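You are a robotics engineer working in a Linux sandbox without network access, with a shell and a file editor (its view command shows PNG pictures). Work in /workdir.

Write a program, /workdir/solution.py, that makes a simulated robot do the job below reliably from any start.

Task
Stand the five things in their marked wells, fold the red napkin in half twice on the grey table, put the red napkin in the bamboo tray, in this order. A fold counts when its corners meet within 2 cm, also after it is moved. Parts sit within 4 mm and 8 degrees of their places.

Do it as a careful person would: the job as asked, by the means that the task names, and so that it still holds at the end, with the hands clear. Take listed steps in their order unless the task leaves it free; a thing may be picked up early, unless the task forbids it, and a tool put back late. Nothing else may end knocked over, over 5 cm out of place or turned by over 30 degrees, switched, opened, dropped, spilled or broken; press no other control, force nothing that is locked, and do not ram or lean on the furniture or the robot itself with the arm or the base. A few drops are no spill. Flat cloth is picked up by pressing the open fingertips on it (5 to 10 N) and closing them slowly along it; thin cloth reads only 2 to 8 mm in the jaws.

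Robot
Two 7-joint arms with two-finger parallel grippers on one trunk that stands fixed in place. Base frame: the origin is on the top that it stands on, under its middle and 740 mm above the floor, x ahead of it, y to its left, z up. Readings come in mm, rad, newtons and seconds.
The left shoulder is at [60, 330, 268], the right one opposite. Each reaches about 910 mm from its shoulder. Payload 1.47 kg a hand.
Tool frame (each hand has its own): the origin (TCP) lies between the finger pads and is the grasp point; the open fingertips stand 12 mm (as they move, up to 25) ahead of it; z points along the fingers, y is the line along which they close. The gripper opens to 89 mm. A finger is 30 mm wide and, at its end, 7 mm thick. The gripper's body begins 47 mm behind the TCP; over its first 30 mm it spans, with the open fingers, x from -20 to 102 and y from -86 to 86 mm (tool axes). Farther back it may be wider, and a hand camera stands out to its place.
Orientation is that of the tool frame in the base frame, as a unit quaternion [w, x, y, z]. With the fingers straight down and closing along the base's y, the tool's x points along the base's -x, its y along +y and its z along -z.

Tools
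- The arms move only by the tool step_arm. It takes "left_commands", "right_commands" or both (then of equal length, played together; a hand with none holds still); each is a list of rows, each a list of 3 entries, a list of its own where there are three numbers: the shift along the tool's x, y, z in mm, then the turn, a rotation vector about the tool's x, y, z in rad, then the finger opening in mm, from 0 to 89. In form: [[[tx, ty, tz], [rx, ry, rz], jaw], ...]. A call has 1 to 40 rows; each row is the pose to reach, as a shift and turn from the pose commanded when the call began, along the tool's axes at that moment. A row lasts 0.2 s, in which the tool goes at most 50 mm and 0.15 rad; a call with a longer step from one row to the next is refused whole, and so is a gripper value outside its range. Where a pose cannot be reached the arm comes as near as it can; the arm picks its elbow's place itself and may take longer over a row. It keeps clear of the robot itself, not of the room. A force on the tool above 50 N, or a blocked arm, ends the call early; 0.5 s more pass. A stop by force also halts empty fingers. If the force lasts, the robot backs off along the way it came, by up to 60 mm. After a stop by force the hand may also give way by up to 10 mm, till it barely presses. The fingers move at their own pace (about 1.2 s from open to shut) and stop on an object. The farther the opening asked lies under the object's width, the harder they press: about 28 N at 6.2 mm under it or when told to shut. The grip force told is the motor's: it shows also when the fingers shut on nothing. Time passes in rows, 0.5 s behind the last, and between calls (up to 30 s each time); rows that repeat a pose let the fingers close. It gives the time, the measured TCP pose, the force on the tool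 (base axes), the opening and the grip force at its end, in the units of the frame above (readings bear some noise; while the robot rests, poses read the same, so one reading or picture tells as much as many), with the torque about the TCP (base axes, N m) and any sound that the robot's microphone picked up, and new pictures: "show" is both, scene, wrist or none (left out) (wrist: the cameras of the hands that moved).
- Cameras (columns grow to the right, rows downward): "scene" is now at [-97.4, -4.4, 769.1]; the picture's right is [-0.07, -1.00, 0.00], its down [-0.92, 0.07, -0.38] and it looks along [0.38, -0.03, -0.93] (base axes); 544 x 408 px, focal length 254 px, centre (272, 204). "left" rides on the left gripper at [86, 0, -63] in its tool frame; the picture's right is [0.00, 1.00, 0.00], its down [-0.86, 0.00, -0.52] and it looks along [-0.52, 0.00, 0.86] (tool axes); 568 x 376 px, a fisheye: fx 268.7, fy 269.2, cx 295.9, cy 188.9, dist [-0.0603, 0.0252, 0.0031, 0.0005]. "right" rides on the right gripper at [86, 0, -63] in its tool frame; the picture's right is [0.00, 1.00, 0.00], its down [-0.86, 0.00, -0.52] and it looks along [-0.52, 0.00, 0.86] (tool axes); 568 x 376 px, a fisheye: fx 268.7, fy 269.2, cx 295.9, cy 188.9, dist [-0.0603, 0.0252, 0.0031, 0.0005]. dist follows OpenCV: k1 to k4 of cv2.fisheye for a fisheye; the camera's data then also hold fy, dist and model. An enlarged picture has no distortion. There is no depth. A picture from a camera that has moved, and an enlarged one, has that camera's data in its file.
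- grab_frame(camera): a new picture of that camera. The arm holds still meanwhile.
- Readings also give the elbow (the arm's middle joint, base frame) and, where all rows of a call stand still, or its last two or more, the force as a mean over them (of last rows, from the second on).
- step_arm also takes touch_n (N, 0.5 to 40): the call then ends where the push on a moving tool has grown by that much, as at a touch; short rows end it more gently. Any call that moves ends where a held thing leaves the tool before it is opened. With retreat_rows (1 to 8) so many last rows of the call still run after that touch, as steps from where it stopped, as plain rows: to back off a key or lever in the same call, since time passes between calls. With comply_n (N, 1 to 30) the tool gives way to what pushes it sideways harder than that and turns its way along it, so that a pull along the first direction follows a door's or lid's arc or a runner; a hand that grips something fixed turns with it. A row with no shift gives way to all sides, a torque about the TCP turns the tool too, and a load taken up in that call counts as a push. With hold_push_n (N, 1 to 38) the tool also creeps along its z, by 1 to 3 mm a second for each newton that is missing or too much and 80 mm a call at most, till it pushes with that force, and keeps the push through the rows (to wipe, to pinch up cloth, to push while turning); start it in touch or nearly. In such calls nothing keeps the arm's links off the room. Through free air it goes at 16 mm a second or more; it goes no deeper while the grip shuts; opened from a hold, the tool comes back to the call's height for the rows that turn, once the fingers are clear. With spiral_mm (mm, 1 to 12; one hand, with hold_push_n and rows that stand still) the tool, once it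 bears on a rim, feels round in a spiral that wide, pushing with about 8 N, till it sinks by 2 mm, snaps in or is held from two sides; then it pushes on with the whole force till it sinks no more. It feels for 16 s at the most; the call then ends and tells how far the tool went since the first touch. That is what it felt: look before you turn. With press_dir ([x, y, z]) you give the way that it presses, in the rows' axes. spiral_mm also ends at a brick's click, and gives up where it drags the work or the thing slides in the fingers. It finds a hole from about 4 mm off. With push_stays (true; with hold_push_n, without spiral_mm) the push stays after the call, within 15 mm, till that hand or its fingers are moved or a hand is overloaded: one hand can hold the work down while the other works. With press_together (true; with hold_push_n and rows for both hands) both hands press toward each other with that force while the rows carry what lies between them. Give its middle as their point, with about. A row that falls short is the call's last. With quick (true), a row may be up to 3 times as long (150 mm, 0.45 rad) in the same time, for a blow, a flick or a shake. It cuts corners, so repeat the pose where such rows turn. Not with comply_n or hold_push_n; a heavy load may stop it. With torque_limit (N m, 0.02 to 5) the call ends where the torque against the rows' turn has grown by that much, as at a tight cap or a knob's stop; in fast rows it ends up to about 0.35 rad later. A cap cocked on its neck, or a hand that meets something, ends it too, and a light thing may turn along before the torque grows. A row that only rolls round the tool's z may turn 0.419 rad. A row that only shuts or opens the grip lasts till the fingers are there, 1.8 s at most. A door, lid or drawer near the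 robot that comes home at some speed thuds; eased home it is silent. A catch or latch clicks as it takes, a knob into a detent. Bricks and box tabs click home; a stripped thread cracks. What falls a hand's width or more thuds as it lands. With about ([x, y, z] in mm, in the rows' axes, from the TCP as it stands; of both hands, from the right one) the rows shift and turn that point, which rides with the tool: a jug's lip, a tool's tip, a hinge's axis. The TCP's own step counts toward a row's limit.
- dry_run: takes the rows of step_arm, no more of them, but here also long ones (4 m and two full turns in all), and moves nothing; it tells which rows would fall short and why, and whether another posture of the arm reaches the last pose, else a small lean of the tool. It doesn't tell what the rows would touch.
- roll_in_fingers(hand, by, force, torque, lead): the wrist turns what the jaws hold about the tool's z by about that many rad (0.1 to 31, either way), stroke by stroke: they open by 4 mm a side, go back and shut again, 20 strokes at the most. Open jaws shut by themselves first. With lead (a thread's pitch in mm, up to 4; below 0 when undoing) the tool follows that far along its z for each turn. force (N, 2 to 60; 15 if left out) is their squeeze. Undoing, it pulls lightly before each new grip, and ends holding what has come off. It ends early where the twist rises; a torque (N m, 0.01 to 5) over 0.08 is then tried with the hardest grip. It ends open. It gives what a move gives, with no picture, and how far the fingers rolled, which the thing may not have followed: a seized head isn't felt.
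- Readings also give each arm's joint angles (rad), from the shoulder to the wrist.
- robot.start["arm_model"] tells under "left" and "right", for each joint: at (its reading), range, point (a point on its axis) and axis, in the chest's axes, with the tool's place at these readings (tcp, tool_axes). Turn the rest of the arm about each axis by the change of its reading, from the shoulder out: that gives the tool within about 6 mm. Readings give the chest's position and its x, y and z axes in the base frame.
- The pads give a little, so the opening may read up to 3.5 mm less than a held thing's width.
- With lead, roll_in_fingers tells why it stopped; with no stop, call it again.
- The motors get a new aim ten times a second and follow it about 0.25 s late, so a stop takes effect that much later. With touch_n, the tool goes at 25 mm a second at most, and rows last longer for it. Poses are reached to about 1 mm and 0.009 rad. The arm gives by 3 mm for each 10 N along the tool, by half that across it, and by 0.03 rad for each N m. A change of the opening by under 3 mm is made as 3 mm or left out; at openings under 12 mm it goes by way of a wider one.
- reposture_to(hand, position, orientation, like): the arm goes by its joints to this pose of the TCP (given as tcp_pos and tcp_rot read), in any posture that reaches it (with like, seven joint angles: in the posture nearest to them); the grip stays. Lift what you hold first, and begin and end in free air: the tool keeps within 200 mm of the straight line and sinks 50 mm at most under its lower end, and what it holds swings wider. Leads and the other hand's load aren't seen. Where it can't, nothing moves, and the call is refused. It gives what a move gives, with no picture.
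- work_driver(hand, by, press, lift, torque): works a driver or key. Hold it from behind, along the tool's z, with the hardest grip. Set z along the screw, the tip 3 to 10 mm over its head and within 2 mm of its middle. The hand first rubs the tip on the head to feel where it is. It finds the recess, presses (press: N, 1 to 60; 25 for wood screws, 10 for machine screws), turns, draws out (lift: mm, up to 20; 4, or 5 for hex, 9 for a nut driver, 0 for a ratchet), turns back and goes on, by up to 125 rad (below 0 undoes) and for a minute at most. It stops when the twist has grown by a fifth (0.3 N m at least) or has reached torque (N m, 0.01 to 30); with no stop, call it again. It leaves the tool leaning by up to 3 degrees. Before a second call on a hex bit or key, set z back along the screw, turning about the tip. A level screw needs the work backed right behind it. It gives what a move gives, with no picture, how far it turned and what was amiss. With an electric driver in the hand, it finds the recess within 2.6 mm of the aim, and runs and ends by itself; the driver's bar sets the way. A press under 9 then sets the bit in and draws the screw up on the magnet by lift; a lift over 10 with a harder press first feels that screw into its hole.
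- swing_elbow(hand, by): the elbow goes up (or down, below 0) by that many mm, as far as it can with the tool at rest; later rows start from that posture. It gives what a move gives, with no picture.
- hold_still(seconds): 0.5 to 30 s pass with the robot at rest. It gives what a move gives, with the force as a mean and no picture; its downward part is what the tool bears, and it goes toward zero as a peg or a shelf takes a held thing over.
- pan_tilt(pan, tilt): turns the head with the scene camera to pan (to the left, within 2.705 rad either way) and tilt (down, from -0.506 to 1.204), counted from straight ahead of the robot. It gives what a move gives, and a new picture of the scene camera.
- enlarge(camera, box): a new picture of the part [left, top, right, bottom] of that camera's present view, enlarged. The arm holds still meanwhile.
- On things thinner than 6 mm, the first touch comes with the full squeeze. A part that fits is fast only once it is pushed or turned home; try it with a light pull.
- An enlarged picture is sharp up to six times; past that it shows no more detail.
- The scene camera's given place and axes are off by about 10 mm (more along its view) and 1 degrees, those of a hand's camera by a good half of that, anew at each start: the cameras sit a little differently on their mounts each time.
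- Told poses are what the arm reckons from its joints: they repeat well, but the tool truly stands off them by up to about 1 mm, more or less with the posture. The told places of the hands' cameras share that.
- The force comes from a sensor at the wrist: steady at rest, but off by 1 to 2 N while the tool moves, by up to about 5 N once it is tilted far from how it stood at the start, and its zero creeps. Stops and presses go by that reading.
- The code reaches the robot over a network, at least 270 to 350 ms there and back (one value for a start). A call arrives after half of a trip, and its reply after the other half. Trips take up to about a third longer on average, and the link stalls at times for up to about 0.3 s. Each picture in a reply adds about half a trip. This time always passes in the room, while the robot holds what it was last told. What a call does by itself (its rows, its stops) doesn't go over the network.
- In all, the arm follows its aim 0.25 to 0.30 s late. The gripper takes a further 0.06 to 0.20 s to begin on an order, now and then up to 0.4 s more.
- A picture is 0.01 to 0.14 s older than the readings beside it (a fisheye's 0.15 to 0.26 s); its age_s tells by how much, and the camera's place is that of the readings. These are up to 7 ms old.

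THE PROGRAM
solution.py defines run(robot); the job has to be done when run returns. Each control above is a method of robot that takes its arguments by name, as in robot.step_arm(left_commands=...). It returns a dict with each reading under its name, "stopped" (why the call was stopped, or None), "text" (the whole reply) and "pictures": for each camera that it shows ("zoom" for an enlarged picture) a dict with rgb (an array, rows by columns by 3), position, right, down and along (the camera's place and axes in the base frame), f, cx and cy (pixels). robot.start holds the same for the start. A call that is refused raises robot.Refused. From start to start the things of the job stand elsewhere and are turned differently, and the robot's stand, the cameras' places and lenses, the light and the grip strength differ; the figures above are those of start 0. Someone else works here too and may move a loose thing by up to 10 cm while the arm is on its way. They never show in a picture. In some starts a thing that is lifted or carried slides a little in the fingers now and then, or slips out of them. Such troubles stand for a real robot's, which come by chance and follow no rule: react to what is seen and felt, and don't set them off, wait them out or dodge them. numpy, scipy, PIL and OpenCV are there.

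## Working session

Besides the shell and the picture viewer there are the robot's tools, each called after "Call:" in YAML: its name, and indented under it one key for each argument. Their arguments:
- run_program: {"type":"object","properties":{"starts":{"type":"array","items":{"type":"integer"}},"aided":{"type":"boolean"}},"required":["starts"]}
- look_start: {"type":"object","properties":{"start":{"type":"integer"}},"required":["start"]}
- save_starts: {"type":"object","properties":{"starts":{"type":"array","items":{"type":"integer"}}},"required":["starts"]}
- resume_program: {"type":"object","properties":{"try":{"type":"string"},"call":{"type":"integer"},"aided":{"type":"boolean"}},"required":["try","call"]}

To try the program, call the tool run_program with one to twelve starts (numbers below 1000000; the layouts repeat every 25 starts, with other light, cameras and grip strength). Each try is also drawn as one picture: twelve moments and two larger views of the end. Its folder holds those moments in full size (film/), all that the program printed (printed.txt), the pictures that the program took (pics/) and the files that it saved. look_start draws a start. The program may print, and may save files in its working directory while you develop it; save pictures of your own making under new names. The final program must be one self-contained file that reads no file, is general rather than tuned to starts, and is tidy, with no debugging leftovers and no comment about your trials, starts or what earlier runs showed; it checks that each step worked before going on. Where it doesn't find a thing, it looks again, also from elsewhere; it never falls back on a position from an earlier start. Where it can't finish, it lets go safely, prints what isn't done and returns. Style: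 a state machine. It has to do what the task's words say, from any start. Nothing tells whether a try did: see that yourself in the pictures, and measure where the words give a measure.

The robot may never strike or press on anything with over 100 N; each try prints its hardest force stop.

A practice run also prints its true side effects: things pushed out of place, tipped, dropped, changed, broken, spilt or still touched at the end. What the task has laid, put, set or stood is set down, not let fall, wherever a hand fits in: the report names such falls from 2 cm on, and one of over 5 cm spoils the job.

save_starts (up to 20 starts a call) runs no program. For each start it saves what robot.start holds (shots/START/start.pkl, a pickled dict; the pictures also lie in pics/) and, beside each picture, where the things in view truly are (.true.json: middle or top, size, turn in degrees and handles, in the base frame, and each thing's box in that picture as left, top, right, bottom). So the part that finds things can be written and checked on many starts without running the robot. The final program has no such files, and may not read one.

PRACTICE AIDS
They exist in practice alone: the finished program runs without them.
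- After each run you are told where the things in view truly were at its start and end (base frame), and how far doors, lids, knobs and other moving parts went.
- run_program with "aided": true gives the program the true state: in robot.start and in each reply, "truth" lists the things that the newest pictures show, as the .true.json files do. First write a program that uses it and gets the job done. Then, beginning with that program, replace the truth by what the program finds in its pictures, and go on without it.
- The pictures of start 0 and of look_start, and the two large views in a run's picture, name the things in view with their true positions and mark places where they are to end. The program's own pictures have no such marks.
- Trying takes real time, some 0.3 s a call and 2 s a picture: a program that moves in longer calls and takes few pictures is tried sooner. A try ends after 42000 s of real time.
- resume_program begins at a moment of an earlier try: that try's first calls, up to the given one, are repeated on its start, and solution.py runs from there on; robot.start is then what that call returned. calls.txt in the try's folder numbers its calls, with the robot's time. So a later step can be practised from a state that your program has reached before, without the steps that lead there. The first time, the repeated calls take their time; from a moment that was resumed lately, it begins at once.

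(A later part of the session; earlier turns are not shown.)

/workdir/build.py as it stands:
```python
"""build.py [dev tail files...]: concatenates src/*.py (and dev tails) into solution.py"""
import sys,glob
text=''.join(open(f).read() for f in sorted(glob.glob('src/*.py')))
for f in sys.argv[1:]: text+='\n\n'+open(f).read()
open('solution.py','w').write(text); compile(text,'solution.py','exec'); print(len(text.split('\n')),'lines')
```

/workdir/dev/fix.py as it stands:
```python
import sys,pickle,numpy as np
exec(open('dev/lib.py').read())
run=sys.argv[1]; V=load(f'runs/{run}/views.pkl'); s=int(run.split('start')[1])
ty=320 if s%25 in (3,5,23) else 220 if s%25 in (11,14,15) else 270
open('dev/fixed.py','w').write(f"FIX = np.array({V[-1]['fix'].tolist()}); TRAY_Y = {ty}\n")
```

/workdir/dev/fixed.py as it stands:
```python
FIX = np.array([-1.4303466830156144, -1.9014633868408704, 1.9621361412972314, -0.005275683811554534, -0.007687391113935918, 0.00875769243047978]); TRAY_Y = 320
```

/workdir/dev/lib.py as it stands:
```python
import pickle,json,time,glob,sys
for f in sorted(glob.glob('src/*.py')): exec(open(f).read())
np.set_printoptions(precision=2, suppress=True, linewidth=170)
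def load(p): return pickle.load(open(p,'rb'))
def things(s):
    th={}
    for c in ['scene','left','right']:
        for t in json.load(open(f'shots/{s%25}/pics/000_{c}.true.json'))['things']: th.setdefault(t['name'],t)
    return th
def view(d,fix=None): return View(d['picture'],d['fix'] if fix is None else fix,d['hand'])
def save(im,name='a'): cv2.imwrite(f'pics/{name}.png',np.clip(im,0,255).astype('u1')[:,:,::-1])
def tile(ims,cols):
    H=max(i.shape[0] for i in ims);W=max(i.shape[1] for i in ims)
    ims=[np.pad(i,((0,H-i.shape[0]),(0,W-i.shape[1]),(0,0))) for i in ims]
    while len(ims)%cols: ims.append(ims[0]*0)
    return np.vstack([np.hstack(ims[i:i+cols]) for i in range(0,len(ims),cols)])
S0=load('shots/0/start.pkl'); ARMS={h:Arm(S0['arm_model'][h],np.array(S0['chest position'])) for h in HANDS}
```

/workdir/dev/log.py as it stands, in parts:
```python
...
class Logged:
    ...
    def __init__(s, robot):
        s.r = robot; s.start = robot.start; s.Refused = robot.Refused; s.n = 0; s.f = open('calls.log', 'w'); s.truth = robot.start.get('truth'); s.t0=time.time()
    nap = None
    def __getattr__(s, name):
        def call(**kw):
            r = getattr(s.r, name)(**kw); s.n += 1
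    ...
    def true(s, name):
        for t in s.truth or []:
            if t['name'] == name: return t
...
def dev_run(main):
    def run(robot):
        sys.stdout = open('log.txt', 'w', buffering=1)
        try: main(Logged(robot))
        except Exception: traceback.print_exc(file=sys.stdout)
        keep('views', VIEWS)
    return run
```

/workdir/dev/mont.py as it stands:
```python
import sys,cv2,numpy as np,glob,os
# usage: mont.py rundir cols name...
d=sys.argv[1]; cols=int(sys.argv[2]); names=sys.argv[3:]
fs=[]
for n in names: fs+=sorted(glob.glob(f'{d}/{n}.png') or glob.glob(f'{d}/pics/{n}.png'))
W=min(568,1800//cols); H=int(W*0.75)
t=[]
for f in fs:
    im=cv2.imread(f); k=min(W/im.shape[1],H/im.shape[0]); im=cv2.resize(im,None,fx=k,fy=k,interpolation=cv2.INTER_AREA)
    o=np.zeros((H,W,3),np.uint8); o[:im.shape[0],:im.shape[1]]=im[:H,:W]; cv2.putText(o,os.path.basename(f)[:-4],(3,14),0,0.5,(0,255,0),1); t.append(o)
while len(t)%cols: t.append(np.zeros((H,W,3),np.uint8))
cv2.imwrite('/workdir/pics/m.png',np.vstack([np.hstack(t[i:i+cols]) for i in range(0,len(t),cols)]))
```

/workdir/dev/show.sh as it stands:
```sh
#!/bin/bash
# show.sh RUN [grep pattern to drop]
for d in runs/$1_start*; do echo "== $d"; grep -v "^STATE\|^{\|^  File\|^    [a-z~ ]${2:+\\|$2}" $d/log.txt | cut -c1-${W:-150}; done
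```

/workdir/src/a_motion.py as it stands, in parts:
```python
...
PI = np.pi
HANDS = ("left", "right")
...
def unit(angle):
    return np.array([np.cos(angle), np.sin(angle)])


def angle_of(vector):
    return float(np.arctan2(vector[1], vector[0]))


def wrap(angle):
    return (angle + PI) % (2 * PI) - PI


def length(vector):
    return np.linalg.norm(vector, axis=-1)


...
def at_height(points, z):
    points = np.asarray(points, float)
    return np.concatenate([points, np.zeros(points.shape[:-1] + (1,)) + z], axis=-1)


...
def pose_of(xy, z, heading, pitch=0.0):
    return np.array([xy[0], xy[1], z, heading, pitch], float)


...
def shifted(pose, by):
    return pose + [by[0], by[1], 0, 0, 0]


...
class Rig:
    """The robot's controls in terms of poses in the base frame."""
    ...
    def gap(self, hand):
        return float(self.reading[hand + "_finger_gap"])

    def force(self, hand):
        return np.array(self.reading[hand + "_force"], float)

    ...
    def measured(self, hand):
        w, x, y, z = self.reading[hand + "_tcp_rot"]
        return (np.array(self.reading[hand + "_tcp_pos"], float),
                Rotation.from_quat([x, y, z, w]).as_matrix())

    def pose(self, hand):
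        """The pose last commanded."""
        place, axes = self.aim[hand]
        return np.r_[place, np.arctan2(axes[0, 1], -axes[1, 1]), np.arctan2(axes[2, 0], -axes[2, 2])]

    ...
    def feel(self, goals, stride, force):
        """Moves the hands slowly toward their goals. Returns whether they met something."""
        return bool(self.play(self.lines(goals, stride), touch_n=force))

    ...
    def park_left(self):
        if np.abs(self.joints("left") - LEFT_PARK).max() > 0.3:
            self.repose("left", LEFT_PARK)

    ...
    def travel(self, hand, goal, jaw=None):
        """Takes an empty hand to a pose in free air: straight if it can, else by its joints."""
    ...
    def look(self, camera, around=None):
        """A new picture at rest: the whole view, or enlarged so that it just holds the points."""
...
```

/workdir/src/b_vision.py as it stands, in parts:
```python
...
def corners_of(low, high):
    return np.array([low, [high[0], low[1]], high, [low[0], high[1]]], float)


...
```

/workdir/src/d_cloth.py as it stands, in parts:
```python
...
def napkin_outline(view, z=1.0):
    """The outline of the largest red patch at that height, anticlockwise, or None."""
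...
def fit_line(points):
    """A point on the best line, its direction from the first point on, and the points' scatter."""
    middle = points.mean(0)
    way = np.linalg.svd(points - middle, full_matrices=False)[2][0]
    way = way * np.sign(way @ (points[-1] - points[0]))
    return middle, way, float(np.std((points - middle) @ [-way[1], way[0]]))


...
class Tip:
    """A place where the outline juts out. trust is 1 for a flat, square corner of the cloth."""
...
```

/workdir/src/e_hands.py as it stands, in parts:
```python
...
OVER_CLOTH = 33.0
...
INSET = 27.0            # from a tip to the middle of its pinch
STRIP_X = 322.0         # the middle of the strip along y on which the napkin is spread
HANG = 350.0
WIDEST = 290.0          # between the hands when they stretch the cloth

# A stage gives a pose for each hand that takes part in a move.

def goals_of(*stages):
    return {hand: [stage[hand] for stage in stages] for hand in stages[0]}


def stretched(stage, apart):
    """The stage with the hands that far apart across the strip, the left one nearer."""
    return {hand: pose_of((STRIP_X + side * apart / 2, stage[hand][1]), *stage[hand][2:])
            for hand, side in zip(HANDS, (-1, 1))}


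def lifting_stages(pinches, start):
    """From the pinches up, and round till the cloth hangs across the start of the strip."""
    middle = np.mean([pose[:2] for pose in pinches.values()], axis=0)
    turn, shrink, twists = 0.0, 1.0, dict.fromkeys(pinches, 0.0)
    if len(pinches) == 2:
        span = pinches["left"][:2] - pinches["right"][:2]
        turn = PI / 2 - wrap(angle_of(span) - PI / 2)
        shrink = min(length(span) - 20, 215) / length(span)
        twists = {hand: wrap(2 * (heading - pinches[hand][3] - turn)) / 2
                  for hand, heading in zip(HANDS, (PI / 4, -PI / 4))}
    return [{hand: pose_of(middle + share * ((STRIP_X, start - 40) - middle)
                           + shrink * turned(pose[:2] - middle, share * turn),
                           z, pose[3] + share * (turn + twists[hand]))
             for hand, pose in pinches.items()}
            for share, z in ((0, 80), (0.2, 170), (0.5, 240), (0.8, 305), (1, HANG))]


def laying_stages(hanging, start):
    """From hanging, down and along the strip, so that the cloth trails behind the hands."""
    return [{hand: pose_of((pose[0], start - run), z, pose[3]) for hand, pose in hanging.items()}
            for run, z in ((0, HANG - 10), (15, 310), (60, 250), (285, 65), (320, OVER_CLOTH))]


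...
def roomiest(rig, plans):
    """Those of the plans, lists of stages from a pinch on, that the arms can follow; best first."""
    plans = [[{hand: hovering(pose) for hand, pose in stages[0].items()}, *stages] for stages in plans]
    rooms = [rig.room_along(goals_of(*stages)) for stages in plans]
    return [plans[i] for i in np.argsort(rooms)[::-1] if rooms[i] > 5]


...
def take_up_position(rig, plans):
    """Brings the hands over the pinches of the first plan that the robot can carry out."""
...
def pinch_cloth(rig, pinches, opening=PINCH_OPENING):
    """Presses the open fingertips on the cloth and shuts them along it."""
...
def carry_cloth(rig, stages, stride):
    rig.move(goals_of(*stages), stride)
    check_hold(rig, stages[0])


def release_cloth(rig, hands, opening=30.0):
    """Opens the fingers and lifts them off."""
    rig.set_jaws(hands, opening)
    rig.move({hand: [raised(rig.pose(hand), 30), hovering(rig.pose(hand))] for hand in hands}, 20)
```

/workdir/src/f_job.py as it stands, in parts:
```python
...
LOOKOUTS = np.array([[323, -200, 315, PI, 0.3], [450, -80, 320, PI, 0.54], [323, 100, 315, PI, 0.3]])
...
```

View /workdir/pics/a.png

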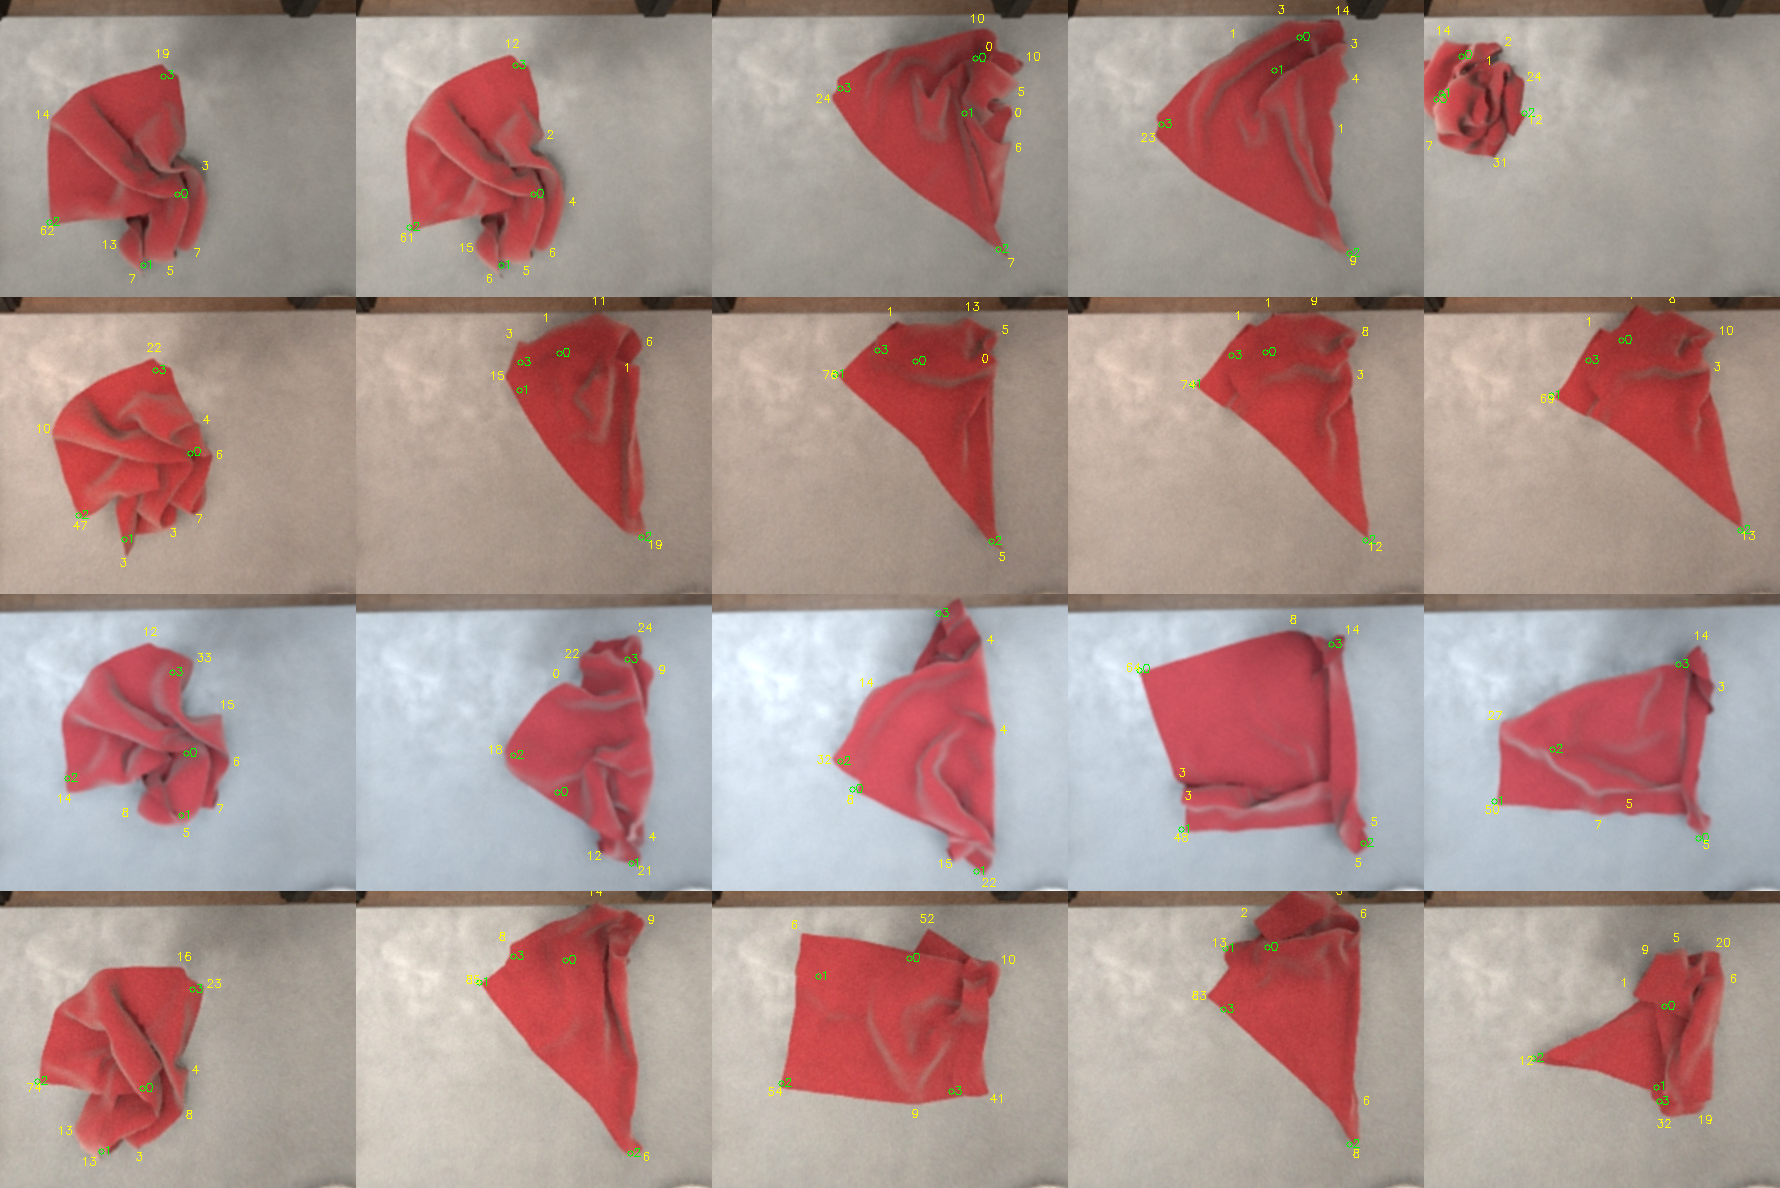

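```bash
cd /workdir && cat > dev/k3.py <<'E'
import os
VAR = int(os.path.basename(os.getcwd())[:3]) - BASE
def true_nap(rig, what):
    t = rig.robot.true('red napkin'); c = np.array(t['own_corners'])
    print('  ', what, c.astype(int).tolist(), t['lies_open'], 'top', t['top_z'], 'sides', length(c - np.roll(c, 1, 0)).round()); return c
def look_nap(rig):
    rig.park_left(); rig.travel('right', LOOKOUTS[1], 89)
    v = rig.look('right', at_height(corners_of((140, -300), (500, 110)), 0)); o = napkin_outline(v)
    return o, true_nap(rig, 'TRUE')
def in_hand(rig, hands):
    rig.robot.grab_frame(camera='scene'); c = true_nap(rig, 'now')
    for h in hands:
        p, ax = rig.measured(h); i = length(c - p).argmin(); print('     ', h, 'corner', i, 'in tool', (ax.T @ (c[i] - p)).round(), 'gap', rig.gap(h), rig.force(h))
def corner_tip(o, c):
    i = length(o - c[:2]).argmin(); near = np.roll(o, 20 - i, 0)[:41]
    a, d = fit_line(near[:17]), fit_line(near[-17:])
    return Tip(near[20], angle_of(a[1] - d[1]), 1.)
def variant(tip, other, turn):
    b = unit(tip.outward)
    if VAR == 0: return pose_of(tip.place - 27 * b, OVER_CLOTH, tip.outward + turn)
    if VAR == 1: return pose_of(tip.place - 18 * b, OVER_CLOTH, tip.outward + turn)
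    if VAR == 2: return pose_of(tip.place - 22 * b, OVER_CLOTH, tip.outward + turn + PI / 2)
    s = np.sign(wrap(angle_of(other.place - tip.place) - tip.outward))
    e = tip.outward + s * 3 * PI / 4; m = tip.outward - s * 3 * PI / 4
    return pose_of(tip.place + 14 * unit(e) + 19 * unit(m), OVER_CLOTH, e + turn)
OPEN = (40, 20, 24, 24)[VAR]
def main(robot):
    rig = Rig(robot); rig.fix['right'] = FIX; rig.tag = 'nap'; start = 75
    for it, pair in enumerate(((2, 3), (0, 1))):
        o, c = look_nap(rig)
        tips = [corner_tip(o, c[i]) for i in pair]
        def plan(pinches):
            st = [pinches, *lifting_stages(pinches, start)]; h = stretched(st[-1], 270)
            return [*st, h, *laying_stages(h, start)]
        plans = roomiest(rig, [plan({'left': variant(a, b, t[0]), 'right': variant(b, a, t[1])}) for a, b in (tips, tips[::-1]) for t in product((0, PI), repeat=2)])
        pinches = take_up_position(rig, plans)[0]; print(pinches)
        pinch_cloth(rig, pinches, OPEN); in_hand(rig, HANDS)
        stages = lifting_stages(pinches, start); carry_cloth(rig, stages, 45)
        rig.feel(goals_of(stretched(stages[-1], WIDEST)), 3, 3); in_hand(rig, HANDS); rig.look('left'); rig.look('right')
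        hanging = stretched(stages[-1], rig.pose("right")[0] - rig.pose("left")[0] - 6)
        carry_cloth(rig, [hanging, *laying_stages(hanging, start)], 35); in_hand(rig, HANDS)
        release_cloth(rig, HANDS)
    look_nap(rig)
run = dev_run(main)
E
python3 - <<'E'
s=open('/workdir/src/e_hands.py').read()
s=s.replace('''        twists = {hand: wrap(2 * (heading - pinches[hand][3] - turn)) / 2
                  for hand, heading in zip(HANDS, (PI / 4, -PI / 4))}
''','''        twists = {hand: wrap(2 * (heading - pinches[hand][3] - turn)) / 2
                  for hand, heading in zip(HANDS, FINAL)}
''').replace("STRIP_X = 322.0","STRIP_X = 318.0")
s=s.replace("# A stage gives","FINAL = (PI / 4, -PI / 4)\n# A stage gives")
open('/workdir/src/e_hands.py','w').write(s)
E
echo "FINAL = ((PI/4,-PI/4),(PI/4,-PI/4),(-PI/4,PI/4),(0,0))[VAR]" >> dev/k3.py
python3 dev/fix.py 015_start0; echo "BASE = 20" >> dev/fixed.py; python3 build.py dev/log.py dev/fixed.py dev/k3.py
```

```text
1348 lines
```

Call:
resume_program:
  try: "015_start0"
  call: 200
  aided: true

```text
start 0: the program ran to its end; ended at 343 s after 2 calls; force stops 0; side effects: none; picture: runs/020_start0/film.png
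truly, at the start (base frame, mm): salt shaker middle [89.0, -233.0, 32.0], turned -155.0 degrees; pepper shaker middle [356.0, -372.0, 32.0], turned -31.0 degrees; oil cruet middle [430.0, -299.0, 38.0], turned -31.0 degrees; toothpick case middle [225.0, -190.0, 36.0], turned 85.0 degrees; water cup middle [337.0, -213.0, 36.0], turned -119.0 degrees; red napkin middle [321.0, -45.0, 18.0], its own corners [[302.0, -93.0, 1.0], [224.0, -34.0, 17.0], [289.0, 75.0, 1.0], [430.0, -140.0, 3.0]], 32% lying open; grey table top [153.0, -15.0, 0.0], turned -90.0 degrees; taste tray top [341.0, 270.0, 5.0], turned 90.0 degrees; hand grip middle [285.0, -560.0, 6.0], turned 90.0 degrees; bamboo tray middle [301.0, 270.0, 10.0], turned 90.0 degrees; seed catcher middle [285.0, -655.0, 10.0], turned 90.0 degrees; cap nut middle [195.0, -555.0, 9.0], turned -90.0 degrees
truly, at the end (base frame, mm): salt shaker middle [188.0, 170.0, 37.0], turned 92.0 degrees; pepper shaker middle [188.0, 216.0, 37.0], turned 9.0 degrees; oil cruet middle [187.0, 265.0, 43.0], turned -28.0 degrees; toothpick case middle [188.0, 309.0, 41.0], turned 60.0 degrees; water cup middle [188.0, 360.0, 41.0], turned -108.0 degrees; red napkin middle [321.0, -45.0, 18.0], its own corners [[302.0, -93.0, 1.0], [224.0, -34.0, 17.0], [289.0, 75.0, 1.0], [430.0, -140.0, 3.0]], 32% lying open; grey table top [153.0, -15.0, 0.0], turned -90.0 degrees; taste tray top [340.0, 270.0, 5.0], turned 90.0 degrees; red mailer left inner wall middle [345.0, 624.0, 2.0], turned to 0.0 degrees (shut 90.0, open 0.0); red mailer left wall top middle [345.0, 657.0, 2.0], turned to 0.0 degrees (shut 90.0, open 0.0); red mailer left outer wall middle [345.0, 691.0, 2.0], turned to -0.0 degrees (shut 90.0, open 0.0); red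 mailer left front ear middle [426.0, 702.0, 2.0], turned to -0.0 degrees (shut 90.0, open 0.0); sea salt tin middle [301.0, 525.0, 9.0], turned 176.0 degrees; red mailer left back ear middle [263.0, 702.0, 2.0], turned to 0.0 degrees (shut 90.0, open 0.0); red mailer middle [345.0, 810.0, 2.0], turned 90.0 degrees; red mailer front wall middle [427.0, 810.0, 2.0], turned to 0.0 degrees (shut 90.0, open 0.0)
truly, parts that move: red mailer left inner wall turns from 90 (shut) to 0 (open) degrees: 0 at the start, 0 to 0 on the way, 0 at the end; red mailer left front ear turns from 90 (shut) to 0 (open) degrees: -0 at the start, -0 to -0 on the way, -0 at the end; red mailer left lid wing turns from 90 (shut) to 0 (open) degrees: 0 at the start, 0 to 0 on the way, 0 at the end; red mailer back wall turns from 90 (shut) to 0 (open) degrees: -0 at the start, -0 to -0 on the way, -0 at the end; red mailer lid turns from 90 (shut) to 0 (open) degrees: -0 at the start, -0 to -0 on the way, -0 at the end; red mailer tuck flap turns from 90 (shut) to 0 (open) degrees: -0 at the start, -0 to -0 on the way, -0 at the end; red mailer left wall top turns from 90 (shut) to 0 (open) degrees: 0 at the start, 0 to 0 on the way, 0 at the end; red mailer left outer wall turns from 90 (shut) to 0 (open) degrees: -0 at the start, -0 to -0 on the way, -0 at the end
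```

Call:
resume_program:
  try: "015_start0"
  call: 200
  aided: true

```text
start 0: the program ran to its end; ended at 343 s after 2 calls; force stops 0; side effects: none; picture: runs/021_start0/film.png
truly, at the start (base frame, mm): salt shaker middle [89.0, -233.0, 32.0], turned -155.0 degrees; pepper shaker middle [356.0, -372.0, 32.0], turned -31.0 degrees; oil cruet middle [430.0, -299.0, 38.0], turned -31.0 degrees; toothpick case middle [225.0, -190.0, 36.0], turned 85.0 degrees; water cup middle [337.0, -213.0, 36.0], turned -119.0 degrees; red napkin middle [321.0, -45.0, 18.0], its own corners [[302.0, -93.0, 1.0], [224.0, -34.0, 17.0], [289.0, 75.0, 1.0], [430.0, -140.0, 3.0]], 32% lying open; grey table top [153.0, -15.0, 0.0], turned -90.0 degrees; taste tray top [341.0, 270.0, 5.0], turned 90.0 degrees; hand grip middle [285.0, -560.0, 6.0], turned 90.0 degrees; bamboo tray middle [301.0, 270.0, 10.0], turned 90.0 degrees; seed catcher middle [285.0, -655.0, 10.0], turned 90.0 degrees; cap nut middle [195.0, -555.0, 9.0], turned -90.0 degrees
truly, at the end (base frame, mm): salt shaker middle [188.0, 170.0, 37.0], turned 92.0 degrees; pepper shaker middle [188.0, 216.0, 37.0], turned 9.0 degrees; oil cruet middle [187.0, 265.0, 43.0], turned -28.0 degrees; toothpick case middle [188.0, 309.0, 41.0], turned 60.0 degrees; water cup middle [188.0, 360.0, 41.0], turned -108.0 degrees; red napkin middle [321.0, -45.0, 18.0], its own corners [[302.0, -93.0, 1.0], [224.0, -34.0, 17.0], [289.0, 75.0, 1.0], [430.0, -140.0, 3.0]], 32% lying open; grey table top [153.0, -15.0, 0.0], turned -90.0 degrees; taste tray top [340.0, 270.0, 5.0], turned 90.0 degrees; red mailer left inner wall middle [345.0, 624.0, 2.0], turned to 0.0 degrees (shut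 90.0, open 0.0); red mailer left wall top middle [345.0, 657.0, 2.0], turned to 0.0 degrees (shut 90.0, open 0.0); red mailer left outer wall middle [345.0, 691.0, 2.0], turned to -0.0 degrees (shut 90.0, open 0.0); red mailer left front ear middle [426.0, 702.0, 2.0], turned to -0.0 degrees (shut 90.0, open 0.0); sea salt tin middle [301.0, 525.0, 9.0], turned 176.0 degrees; red mailer left back ear middle [263.0, 702.0, 2.0], turned to 0.0 degrees (shut 90.0, open 0.0); red mailer middle [345.0, 810.0, 2.0], turned 90.0 degrees; red mailer front wall middle [427.0, 810.0, 2.0], turned to 0.0 degrees (shut 90.0, open 0.0)
truly, parts that move: red mailer left inner wall turns from 90 (shut) to 0 (open) degrees: 0 at the start, 0 to 0 on the way, 0 at the end; red mailer left wall top turns from 90 (shut) to 0 (open) degrees: 0 at the start, 0 to 0 on the way, 0 at the end; red mailer left outer wall turns from 90 (shut) to 0 (open) degrees: -0 at the start, -0 to -0 on the way, -0 at the end; red mailer left front ear turns from 90 (shut) to 0 (open) degrees: -0 at the start, -0 to -0 on the way, -0 at the end; red mailer left back ear turns from 90 (shut) to 0 (open) degrees: 0 at the start, 0 to 0 on the way, 0 at the end; red mailer front wall turns from 90 (shut) to 0 (open) degrees: 0 at the start, 0 to 0 on the way, 0 at the end
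```

```bash
cd /workdir; ls -l --time-style=full-iso runs/02*/log.txt runs/02*/calls.txt | cut -c30-; W=170 dev/show.sh 020;  W=170 dev/show.sh 021
```

```text
 1970-01-01 00:00:00.000000000 +0000 runs/020_start0/calls.txt
 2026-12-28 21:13:15.570644045 +0000 runs/020_start0/log.txt
 1970-01-01 00:00:00.000000000 +0000 runs/021_start0/calls.txt
 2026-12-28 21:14:46.434639965 +0000 runs/021_start0/log.txt
== runs/020_start0
Traceback (most recent call last):
KeyError: 'right'
== runs/021_start0
Traceback (most recent call last):
KeyError: 'right'
```

```bash
cd /workdir && python3 - <<'E'
s=open('dev/log.py').read()
s=s.replace("s.t0=time.time()\n","s.t0=time.time()\n        if 'right' not in s.start.get('pictures', {}):\n            s.start = dict(s.start); s.start['pictures'] = pickle.load(open('/workdir/shots/0/start.pkl', 'rb'))['pictures']\n",1)
open('dev/log.py','w').write(s)
E
sed -i 's/BASE = 20/BASE = 21/' dev/fixed.py; python3 build.py dev/log.py dev/fixed.py dev/k3.py
```

```text
1350 lines
```

Call:
resume_program:
  try: "015_start0"
  call: 200
  aided: true

```text
start 0: the program ran to its end; ended at 368 s after 10 calls; force stops 0; side effects: taste napkin is still touched; picture: runs/022_start0/film.png
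truly, at the start (base frame, mm): salt shaker middle [89.0, -233.0, 32.0], turned -155.0 degrees; pepper shaker middle [356.0, -372.0, 32.0], turned -31.0 degrees; oil cruet middle [430.0, -299.0, 38.0], turned -31.0 degrees; toothpick case middle [225.0, -190.0, 36.0], turned 85.0 degrees; water cup middle [337.0, -213.0, 36.0], turned -119.0 degrees; red napkin middle [321.0, -45.0, 18.0], its own corners [[302.0, -93.0, 1.0], [224.0, -34.0, 17.0], [289.0, 75.0, 1.0], [430.0, -140.0, 3.0]], 32% lying open; grey table top [153.0, -15.0, 0.0], turned -90.0 degrees; taste tray top [341.0, 270.0, 5.0], turned 90.0 degrees; hand grip middle [285.0, -560.0, 6.0], turned 90.0 degrees; bamboo tray middle [301.0, 270.0, 10.0], turned 90.0 degrees; seed catcher middle [285.0, -655.0, 10.0], turned 90.0 degrees; cap nut middle [195.0, -555.0, 9.0], turned -90.0 degrees
truly, at the end (base frame, mm): salt shaker middle [188.0, 170.0, 37.0], turned 92.0 degrees; pepper shaker middle [188.0, 216.0, 37.0], turned 9.0 degrees; oil cruet middle [187.0, 265.0, 43.0], turned -28.0 degrees; toothpick case middle [188.0, 309.0, 41.0], turned 60.0 degrees; water cup middle [188.0, 360.0, 41.0], turned -108.0 degrees; red napkin middle [322.0, -46.0, 18.0], its own corners [[302.0, -93.0, 1.0], [225.0, -35.0, 18.0], [288.0, 74.0, 0.0], [434.0, -144.0, 1.0]], 30% lying open; grey table top [153.0, -15.0, 0.0], turned -90.0 degrees; taste tray top [340.0, 270.0, 5.0], turned 90.0 degrees; bamboo tray middle [300.0, 270.0, 10.0], turned 90.0 degrees
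truly, parts that move: red mailer left inner wall turns from 90 (shut) to 0 (open) degrees: 0 at the start, 0 to 0 on the way, 0 at the end; red mailer left wall top turns from 90 (shut) to 0 (open) degrees: 0 at the start, 0 to 0 on the way, 0 at the end; red mailer left outer wall turns from 90 (shut) to 0 (open) degrees: -0 at the start, -0 to -0 on the way, -0 at the end; red mailer left front ear turns from 90 (shut) to 0 (open) degrees: -0 at the start, -0 to -0 on the way, -0 at the end; red mailer left back ear turns from 90 (shut) to 0 (open) degrees: 0 at the start, 0 to 0 on the way, 0 at the end; red mailer front wall turns from 90 (shut) to 0 (open) degrees: 0 at the start, 0 to 0 on the way, 0 at the end
```

```bash
cd /workdir; W=170 dev/show.sh 022; python3 dev/mont.py runs/022_start0 4 '*zoom*' '*left*' '*right*'
```

```text
== runs/022_start0
   TRUE [[302, -93, 1], [224, -34, 17], [289, 75, 1], [430, -140, 3]] 0.32 top 53.0 sides [136.  99. 128. 257.]
Traceback (most recent call last):
<run_path>.Trouble: the right hand does not hold the napkin
```

```bash
cd /workdir && tail -2 runs/022_start0/calls.log | cut -c1-300; sed -i 's/BASE = 21/BASE = 23/' dev/fixed.py; python3 build.py dev/log.py dev/fixed.py dev/k3.py
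```

```text
9 step_arm {'left_commands': 6, 'right_commands': 6} real 56 t=360.1 |l [301.9, 57.9, 33.5] F[0.5, -0.6, -0.1] gap 19.6 gf 0.1 |r [418.0, -125.6, 33.0] F[0.1, 0.2, 0.0] gap 20.4 gf 0.0 None
10 step_arm {'left_commands': 21, 'right_commands': 21, 'hold_push_n': 7.0} real 149 t=368.1 |l [302.9, 56.7, 25.9] F[1.3, 0.5, 7.7] gap 1.2 gf 28.0 |r [419.6, -124.8, 26.1] F[-0.4, -0.2, 6.8] gap 0.0 gf 22.7 None
1350 lines
```

Call:
resume_program:
  try: "015_start0"
  call: 200
  aided: true

```text
start 0: the program ran to its end; ended at 368 s after 10 calls; force stops 0; side effects: taste napkin is still touched; picture: runs/023_start0/film.png
truly, at the start (base frame, mm): salt shaker middle [89.0, -233.0, 32.0], turned -155.0 degrees; pepper shaker middle [356.0, -372.0, 32.0], turned -31.0 degrees; oil cruet middle [430.0, -299.0, 38.0], turned -31.0 degrees; toothpick case middle [225.0, -190.0, 36.0], turned 85.0 degrees; water cup middle [337.0, -213.0, 36.0], turned -119.0 degrees; red napkin middle [321.0, -45.0, 18.0], its own corners [[302.0, -93.0, 1.0], [224.0, -34.0, 17.0], [289.0, 75.0, 1.0], [430.0, -140.0, 3.0]], 32% lying open; grey table top [153.0, -15.0, 0.0], turned -90.0 degrees; taste tray top [341.0, 270.0, 5.0], turned 90.0 degrees; hand grip middle [285.0, -560.0, 6.0], turned 90.0 degrees; bamboo tray middle [301.0, 270.0, 10.0], turned 90.0 degrees; seed catcher middle [285.0, -655.0, 10.0], turned 90.0 degrees; cap nut middle [195.0, -555.0, 9.0], turned -90.0 degrees
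truly, at the end (base frame, mm): salt shaker middle [188.0, 170.0, 37.0], turned 92.0 degrees; pepper shaker middle [188.0, 216.0, 37.0], turned 9.0 degrees; oil cruet middle [187.0, 265.0, 43.0], turned -28.0 degrees; toothpick case middle [188.0, 309.0, 41.0], turned 60.0 degrees; water cup middle [188.0, 360.0, 41.0], turned -108.0 degrees; red napkin middle [322.0, -46.0, 17.0], its own corners [[302.0, -93.0, 1.0], [225.0, -35.0, 18.0], [290.0, 72.0, 13.0], [435.0, -144.0, 3.0]], 28% lying open; grey table top [153.0, -15.0, 0.0], turned -90.0 degrees; taste tray top [340.0, 270.0, 5.0], turned 90.0 degrees; bamboo tray middle [300.0, 270.0, 10.0], turned 90.0 degrees
truly, parts that move: red mailer left inner wall turns from 90 (shut) to 0 (open) degrees: 0 at the start, 0 to 0 on the way, 0 at the end; red mailer left wall top turns from 90 (shut) to 0 (open) degrees: 0 at the start, 0 to 0 on the way, 0 at the end; red mailer left outer wall turns from 90 (shut) to 0 (open) degrees: -0 at the start, -0 to -0 on the way, -0 at the end; red mailer left front ear turns from 90 (shut) to 0 (open) degrees: -0 at the start, -0 to -0 on the way, -0 at the end; red mailer left back ear turns from 90 (shut) to 0 (open) degrees: 0 at the start, 0 to 0 on the way, 0 at the end; red mailer front wall turns from 90 (shut) to 0 (open) degrees: 0 at the start, 0 to 0 on the way, 0 at the end
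```

```bash
cd /workdir; W=170 dev/show.sh 023; python3 dev/mont.py runs/023_start0 4 '*zoom*' '*left*' '*right*'
```

```text
== runs/023_start0
   TRUE [[302, -93, 1], [224, -34, 17], [289, 75, 1], [430, -140, 3]] 0.32 top 53.0 sides [136.  99. 128. 257.]
Traceback (most recent call last):
<run_path>.Trouble: the right hand does not hold the napkin
```

View /workdir/pics/m.png

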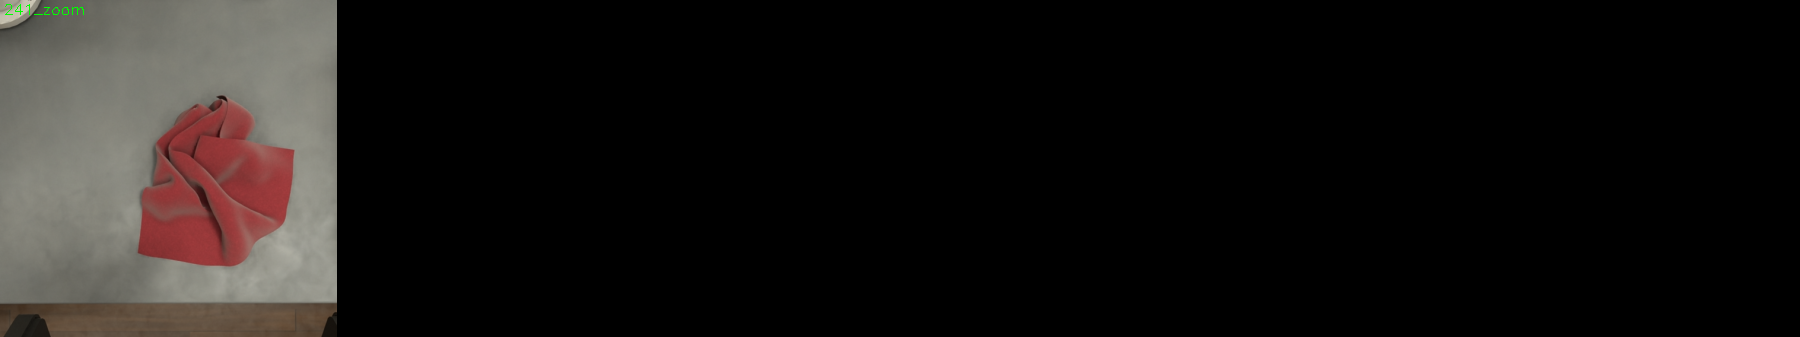

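```bash
cd /workdir && tail -2 runs/023_start0/calls.log | cut -c1-300; ls runs/023_start0 runs/023_start0/film; grep -h "hold_push" runs/019_start[1246]/calls.log | sed 's/step_arm.*real//; s/gf [0-9.]*//g' | cut -c1-150 | head -20; sed -n 1,21p dev/c1.py | cut -c1-200
```

```text
9 step_arm {'left_commands': 6, 'right_commands': 6} real 88 t=360.1 |l [307.4, 51.2, 32.5] F[0.7, -0.3, 0.1] gap 39.6 gf 0.1 |r [412.7, -118.4, 32.9] F[0.2, 0.1, 0.0] gap 40.4 gf 0.0 None
10 step_arm {'left_commands': 21, 'right_commands': 21, 'hold_push_n': 7.0} real 207 t=368.0 |l [308.3, 49.9, 25.8] F[0.3, -0.8, 4.8] gap 2.0 gf 22.0 |r [414.0, -117.2, 26.1] F[-0.4, -0.1, 7.2] gap 0.0 gf 22.5 None
runs/023_start0:
calls.log
calls.txt
film
film.png
log.txt
pics
printed.txt
solution.py
views.pkl

runs/023_start0/film:
00_337s.png
01_337s.png
02_337s.png
03_356s.png
04_356s.png
05_356s.png
06_356s.png
07_356s.png
08_356s.png
09_368s.png
10_368s.png
11_368s.png
243  1922 t=454.4 |l [239.9, 30.0, 26.2] F[0.2, -0.3, 5.3] gap 1.9  |r [407.0, -88.5, 25.8] F[-0.6, -0.2, 7.1] gap 0.7  None
271  2238 t=523.5 |l [232.1, 26.1, 25.9] F[-0.9, 0.5, 9.9] gap 1.9  |r [248.8, -133.4, 28.0] F[0.5, -0.1, 6.1] gap 3.3  None
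294  2692 t=593.2 |l [196.2, -262.2, 24.9] F[-1.0, 2.2, 7.4] gap 1.9  |r [423.3, -275.9, 28.4] F[0.3, -0.6, 6.9] gap 10.7  None
316  3077 t=655.5 |l [346.8, -28.5, 26.9] F[0.5, 0.3, 1.5] gap 14.1  |r [468.7, -228.8, 28.2] F[-0.1, 0.1, 1.4] gap 14.4  stopped in row 15 (right han
340  3938 t=724.4 |r [336.2, 37.3, 30.0] F[0.0, 0.2, 7.0] gap 1.5  None
154  1339 t=280.1 |l [250.2, -0.9, 26.0] F[-0.5, 0.1, 7.7] gap 1.9  |r [302.6, -137.9, 27.3] F[-0.2, -0.8, 7.0] gap 2.4  None
176  1986 t=343.8 |l [214.0, -254.8, 25.0] F[-2.0, 2.3, 7.9] gap 1.6  |r [449.7, -238.4, 28.3] F[-0.6, -1.0, 7.9] gap 3.6  None
203  2508 t=415.4 |l [416.4, -80.4, 26.0] F[0.8, 0.2, 6.2] gap 0.0  |r [455.2, -243.1, 28.6] F[-0.1, -0.4, 7.0] gap 7.6  None
227  2944 t=474.3 |l [407.6, -81.7, 26.1] F[0.9, -0.1, 5.8] gap 0.0  |r [458.0, -246.0, 27.4] F[0.5, 0.8, 5.5] gap 4.0  None
251  3294 t=531.8 |l [391.5, -87.9, 26.1] F[0.2, -0.7, 6.9] gap 1.9  |r [463.5, -246.8, 27.2] F[-0.5, 0.6, 5.6] gap 2.9  None
323  2534 t=584.3 |l [236.2, -122.6, 29.0] F[0.0, 0.9, 6.3] gap 2.8  |r [418.0, -115.8, 26.3] F[0.3, -0.4, 5.8] gap 2.4  None
346  3080 t=654.5 |l [180.3, -250.0, 26.5] F[-0.7, 0.7, 7.4] gap 2.4  |r [441.0, -244.9, 26.8] F[-0.6, -1.0, 6.9] gap 1.6  None
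369  3677 t=715.7 |l [302.0, -72.1, 26.6] F[0.5, 1.2, 7.4] gap 2.0  |r [489.3, -208.2, 26.0] F[0.9, 0.3, 6.6] gap 10.8  None
391  4501 t=788.5 |l [402.0, -5.5, 25.9] F[1.1, -2.5, 5.9] gap 2.0  |r [444.5, -230.2, 25.8] F[-0.7, 0.7, 7.8] gap 3.2  None
415  5310 t=862.7 |l [332.8, -9.0, 26.7] F[0.6, -0.2, 7.2] gap 2.8  |r [423.8, -242.4, 25.2] F[-1.0, 1.1, 7.2] gap 2.4  None
147  1359 t=282.7 |l [280.3, 42.9, 26.0] F[0.5, -0.2, 5.2] gap 2.0  |r [234.2, -100.4, 27.5] F[0.5, -0.1, 6.3] gap 3.2  None
169  2101 t=353.9 |l [395.2, -78.9, 26.3] F[1.7, -0.7, 6.7] gap 1.5  |r [474.6, -240.2, 29.4] F[-0.9, 1.3, 7.1] gap 2.4  None
192  2461 t=415.5 |l [273.1, 0.7, 25.9] F[0.1, -0.6, 7.0] gap 2.4  |r [442.0, -175.6, 27.3] F[0.5, 0.7, 6.2] gap 1.5  None
213  3015 t=479.3 |l [383.1, -96.7, 26.5] F[0.9, 0.8, 7.4] gap 1.5  |r [472.7, -243.6, 27.6] F[0.8, 1.2, 7.7] gap 2.0  None
240  3818 t=562.5 |l [295.9, -58.4, 25.4] F[-0.8, 1.8, 7.9] gap 11.2  |r [416.2, -259.9, 27.4] F[0.1, -0.7, 6.8] gap 2.4  None
LEFT_PARK = np.array([0, -0.1, -0.8, 2.0, 0, 1.3, -2.0])
def main(robot):
    rig = Rig(robot)
    tray = find_tray(View(robot.start['pictures']['scene'], np.zeros(6)))
    rig.repose('left', LEFT_PARK)
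    rig.travel('right', np.array([420, -480, 230, 2.08, .6]), 89); rig.tag='o1'; rig.look('right')
    rig.travel('right', np.array([500, -235, 230, 2.8, .6])); rig.tag='o2'; rig.look('right')
    S = []
    for off, z, h, p in (((30, -50), 170, 2.97, .3), ((-100, -10), 140, 1.7, .54)):
        rig.travel('right', pose_of(on_tray(tray, off), z, h + tray[2], p)); rig.tag='w'
        w = on_tray(tray, WELLS)
        v = rig.look('right', at_height(corners_of(w.min(0) - 65, w.max(0) + 65), WELL_TOP))
        f = find_wells(v, tray, range(5), 45); print(f)
        S.append(('right', v, list(f), v.project(at_height(list(f.values()), WELL_TOP))))
        tray, fx, m = calibrate(S, tray); print(tray, fx['right'], m)
    rig.fix['right'] = fx['right']; keep('cal', (tray, fx['right']))
    c = np.array(robot.true('red napkin')['centre'][:2])
    for d, h in (((0, -60), 1.7), ((90, 0), 2.8)):
        rig.travel('right', pose_of(c + d, 230, h, .54)); rig.tag='n'
        rig.look('right', at_height(corners_of(c - 160, c + 160), 20))
run = dev_run(main)
```

```bash
cd /workdir && python3 - <<'E'
s=open('dev/k3.py').read()
s=s.replace("VAR = int(os.path.basename(os.getcwd())[:3]) - BASE","VAR = 3")
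s=s.replace("14 * unit(e) + 19 * unit(m)","14 * unit(e) + 23 * unit(m)")
s=s.replace("        pinch_cloth(rig, pinches, OPEN); in_hand(rig, HANDS)\n","""        todo = dict(pinches)
        for opening in (32, 40, 50):
            try: pinch_cloth(rig, todo, opening)
            except Trouble as t: print(t)
            in_hand(rig, HANDS)
            todo = {h: shifted(p, 0.16 * (opening - 10) * wrap_in(p, c)) for h, p in todo.items() if not 0.8 < rig.gap(h) < 8}
            if not todo: break
""")
s=s.replace("def main(robot):","""def wrap_in(p, c):
    y = unit(p[3] + PI / 2); return y * np.sign(y @ (c[:, :2].mean(0) - p[:2]))
def main(robot):""")
open('dev/k3.py','w').write(s)
E
python3 build.py dev/log.py dev/fixed.py dev/k3.py
```

```text
1358 lines
```

Call:
resume_program:
  try: "015_start0"
  call: 200
  aided: true

```text
start 0: the program ran to its end; ended at 404 s after 27 calls; force stops 0; side effects: none; picture: runs/024_start0/film.png
truly, at the start (base frame, mm): salt shaker middle [89.0, -233.0, 32.0], turned -155.0 degrees; pepper shaker middle [356.0, -372.0, 32.0], turned -31.0 degrees; oil cruet middle [430.0, -299.0, 38.0], turned -31.0 degrees; toothpick case middle [225.0, -190.0, 36.0], turned 85.0 degrees; water cup middle [337.0, -213.0, 36.0], turned -119.0 degrees; red napkin middle [321.0, -45.0, 18.0], its own corners [[302.0, -93.0, 1.0], [224.0, -34.0, 17.0], [289.0, 75.0, 1.0], [430.0, -140.0, 3.0]], 32% lying open; grey table top [153.0, -15.0, 0.0], turned -90.0 degrees; taste tray top [341.0, 270.0, 5.0], turned 90.0 degrees; hand grip middle [285.0, -560.0, 6.0], turned 90.0 degrees; bamboo tray middle [301.0, 270.0, 10.0], turned 90.0 degrees; seed catcher middle [285.0, -655.0, 10.0], turned 90.0 degrees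; cap nut middle [195.0, -555.0, 9.0], turned -90.0 degrees
truly, at the end (base frame, mm): salt shaker middle [188.0, 170.0, 37.0], turned 92.0 degrees; pepper shaker middle [188.0, 216.0, 37.0], turned 9.0 degrees; oil cruet middle [187.0, 265.0, 43.0], turned -28.0 degrees; toothpick case middle [188.0, 309.0, 41.0], turned 60.0 degrees; water cup middle [188.0, 360.0, 41.0], turned -108.0 degrees; red napkin middle [301.0, -128.0, 3.0], its own corners [[432.0, 62.0, 1.0], [200.0, -75.0, 1.0], [150.0, -238.0, 1.0], [452.0, -236.0, 28.0]], 75% lying open; grey table top [153.0, -15.0, 0.0], turned -90.0 degrees; taste tray top [340.0, 270.0, 5.0], turned 90.0 degrees; red mailer left inner wall middle [345.0, 624.0, 2.0], turned to 0.0 degrees (shut 90.0, open 0.0); red mailer left wall top middle [345.0, 657.0, 2.0], turned to 0.0 degrees (shut 90.0, open 0.0); red mailer left outer wall middle [345.0, 691.0, 2.0], turned to -0.0 degrees (shut 90.0, open 0.0); red mailer left front ear middle [426.0, 702.0, 2.0], turned to -0.0 degrees (shut 90.0, open 0.0); sea salt tin middle [301.0, 525.0, 9.0], turned 176.0 degrees; red mailer left back ear middle [263.0, 702.0, 2.0], turned to 0.0 degrees (shut 90.0, open 0.0); red mailer middle [345.0, 810.0, 2.0], turned 90.0 degrees; red mailer front wall middle [427.0, 810.0, 2.0], turned to 0.0 degrees (shut 90.0, open 0.0)
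truly, parts that move: red mailer left inner wall turns from 90 (shut) to 0 (open) degrees: 0 at the start, 0 to 0 on the way, 0 at the end; red mailer left wall top turns from 90 (shut) to 0 (open) degrees: 0 at the start, 0 to 0 on the way, 0 at the end; red mailer left outer wall turns from 90 (shut) to 0 (open) degrees: -0 at the start, -0 to -0 on the way, -0 at the end; red mailer left front ear turns from 90 (shut) to 0 (open) degrees: -0 at the start, -0 to -0 on the way, -0 at the end; red mailer left back ear turns from 90 (shut) to 0 (open) degrees: 0 at the start, 0 to 0 on the way, 0 at the end; red mailer front wall turns from 90 (shut) to 0 (open) degrees: 0 at the start, 0 to 0 on the way, 0 at the end
```

```bash
cd /workdir; W=170 dev/show.sh 024; python3 dev/mont.py runs/024_start0 4 '*zoom*' '*left*' '*right*'
```

```text
== runs/024_start0
   TRUE [[302, -93, 1], [224, -34, 17], [289, 75, 1], [430, -140, 3]] 0.32 top 53.0 sides [136.  99. 128. 257.]
   now [[302, -93, 1], [224, -35, 18], [301, 70, 0], [427, -130, 1]] 0.3 top 52.0 sides [130.  99. 131. 236.]
   now [[431, 49, 8], [196, -43, 80], [152, 22, 322], [448, 57, 311]] 0.1 top 338.0 sides [304. 262. 254. 298.]
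   now [[429, 59, 19], [200, -75, 1], [154, -256, 1], [445, -225, 13]] 0.69 top 31.0 sides [285. 266. 187. 293.]
   TRUE [[432, 62, 1], [200, -75, 1], [150, -238, 1], [452, -236, 28]] 0.75 top 28.0 sides [300. 269. 170. 303.]
Traceback (most recent call last):
TypeError: unsupported operand type(s) for -: 'NoneType' and 'float'
```

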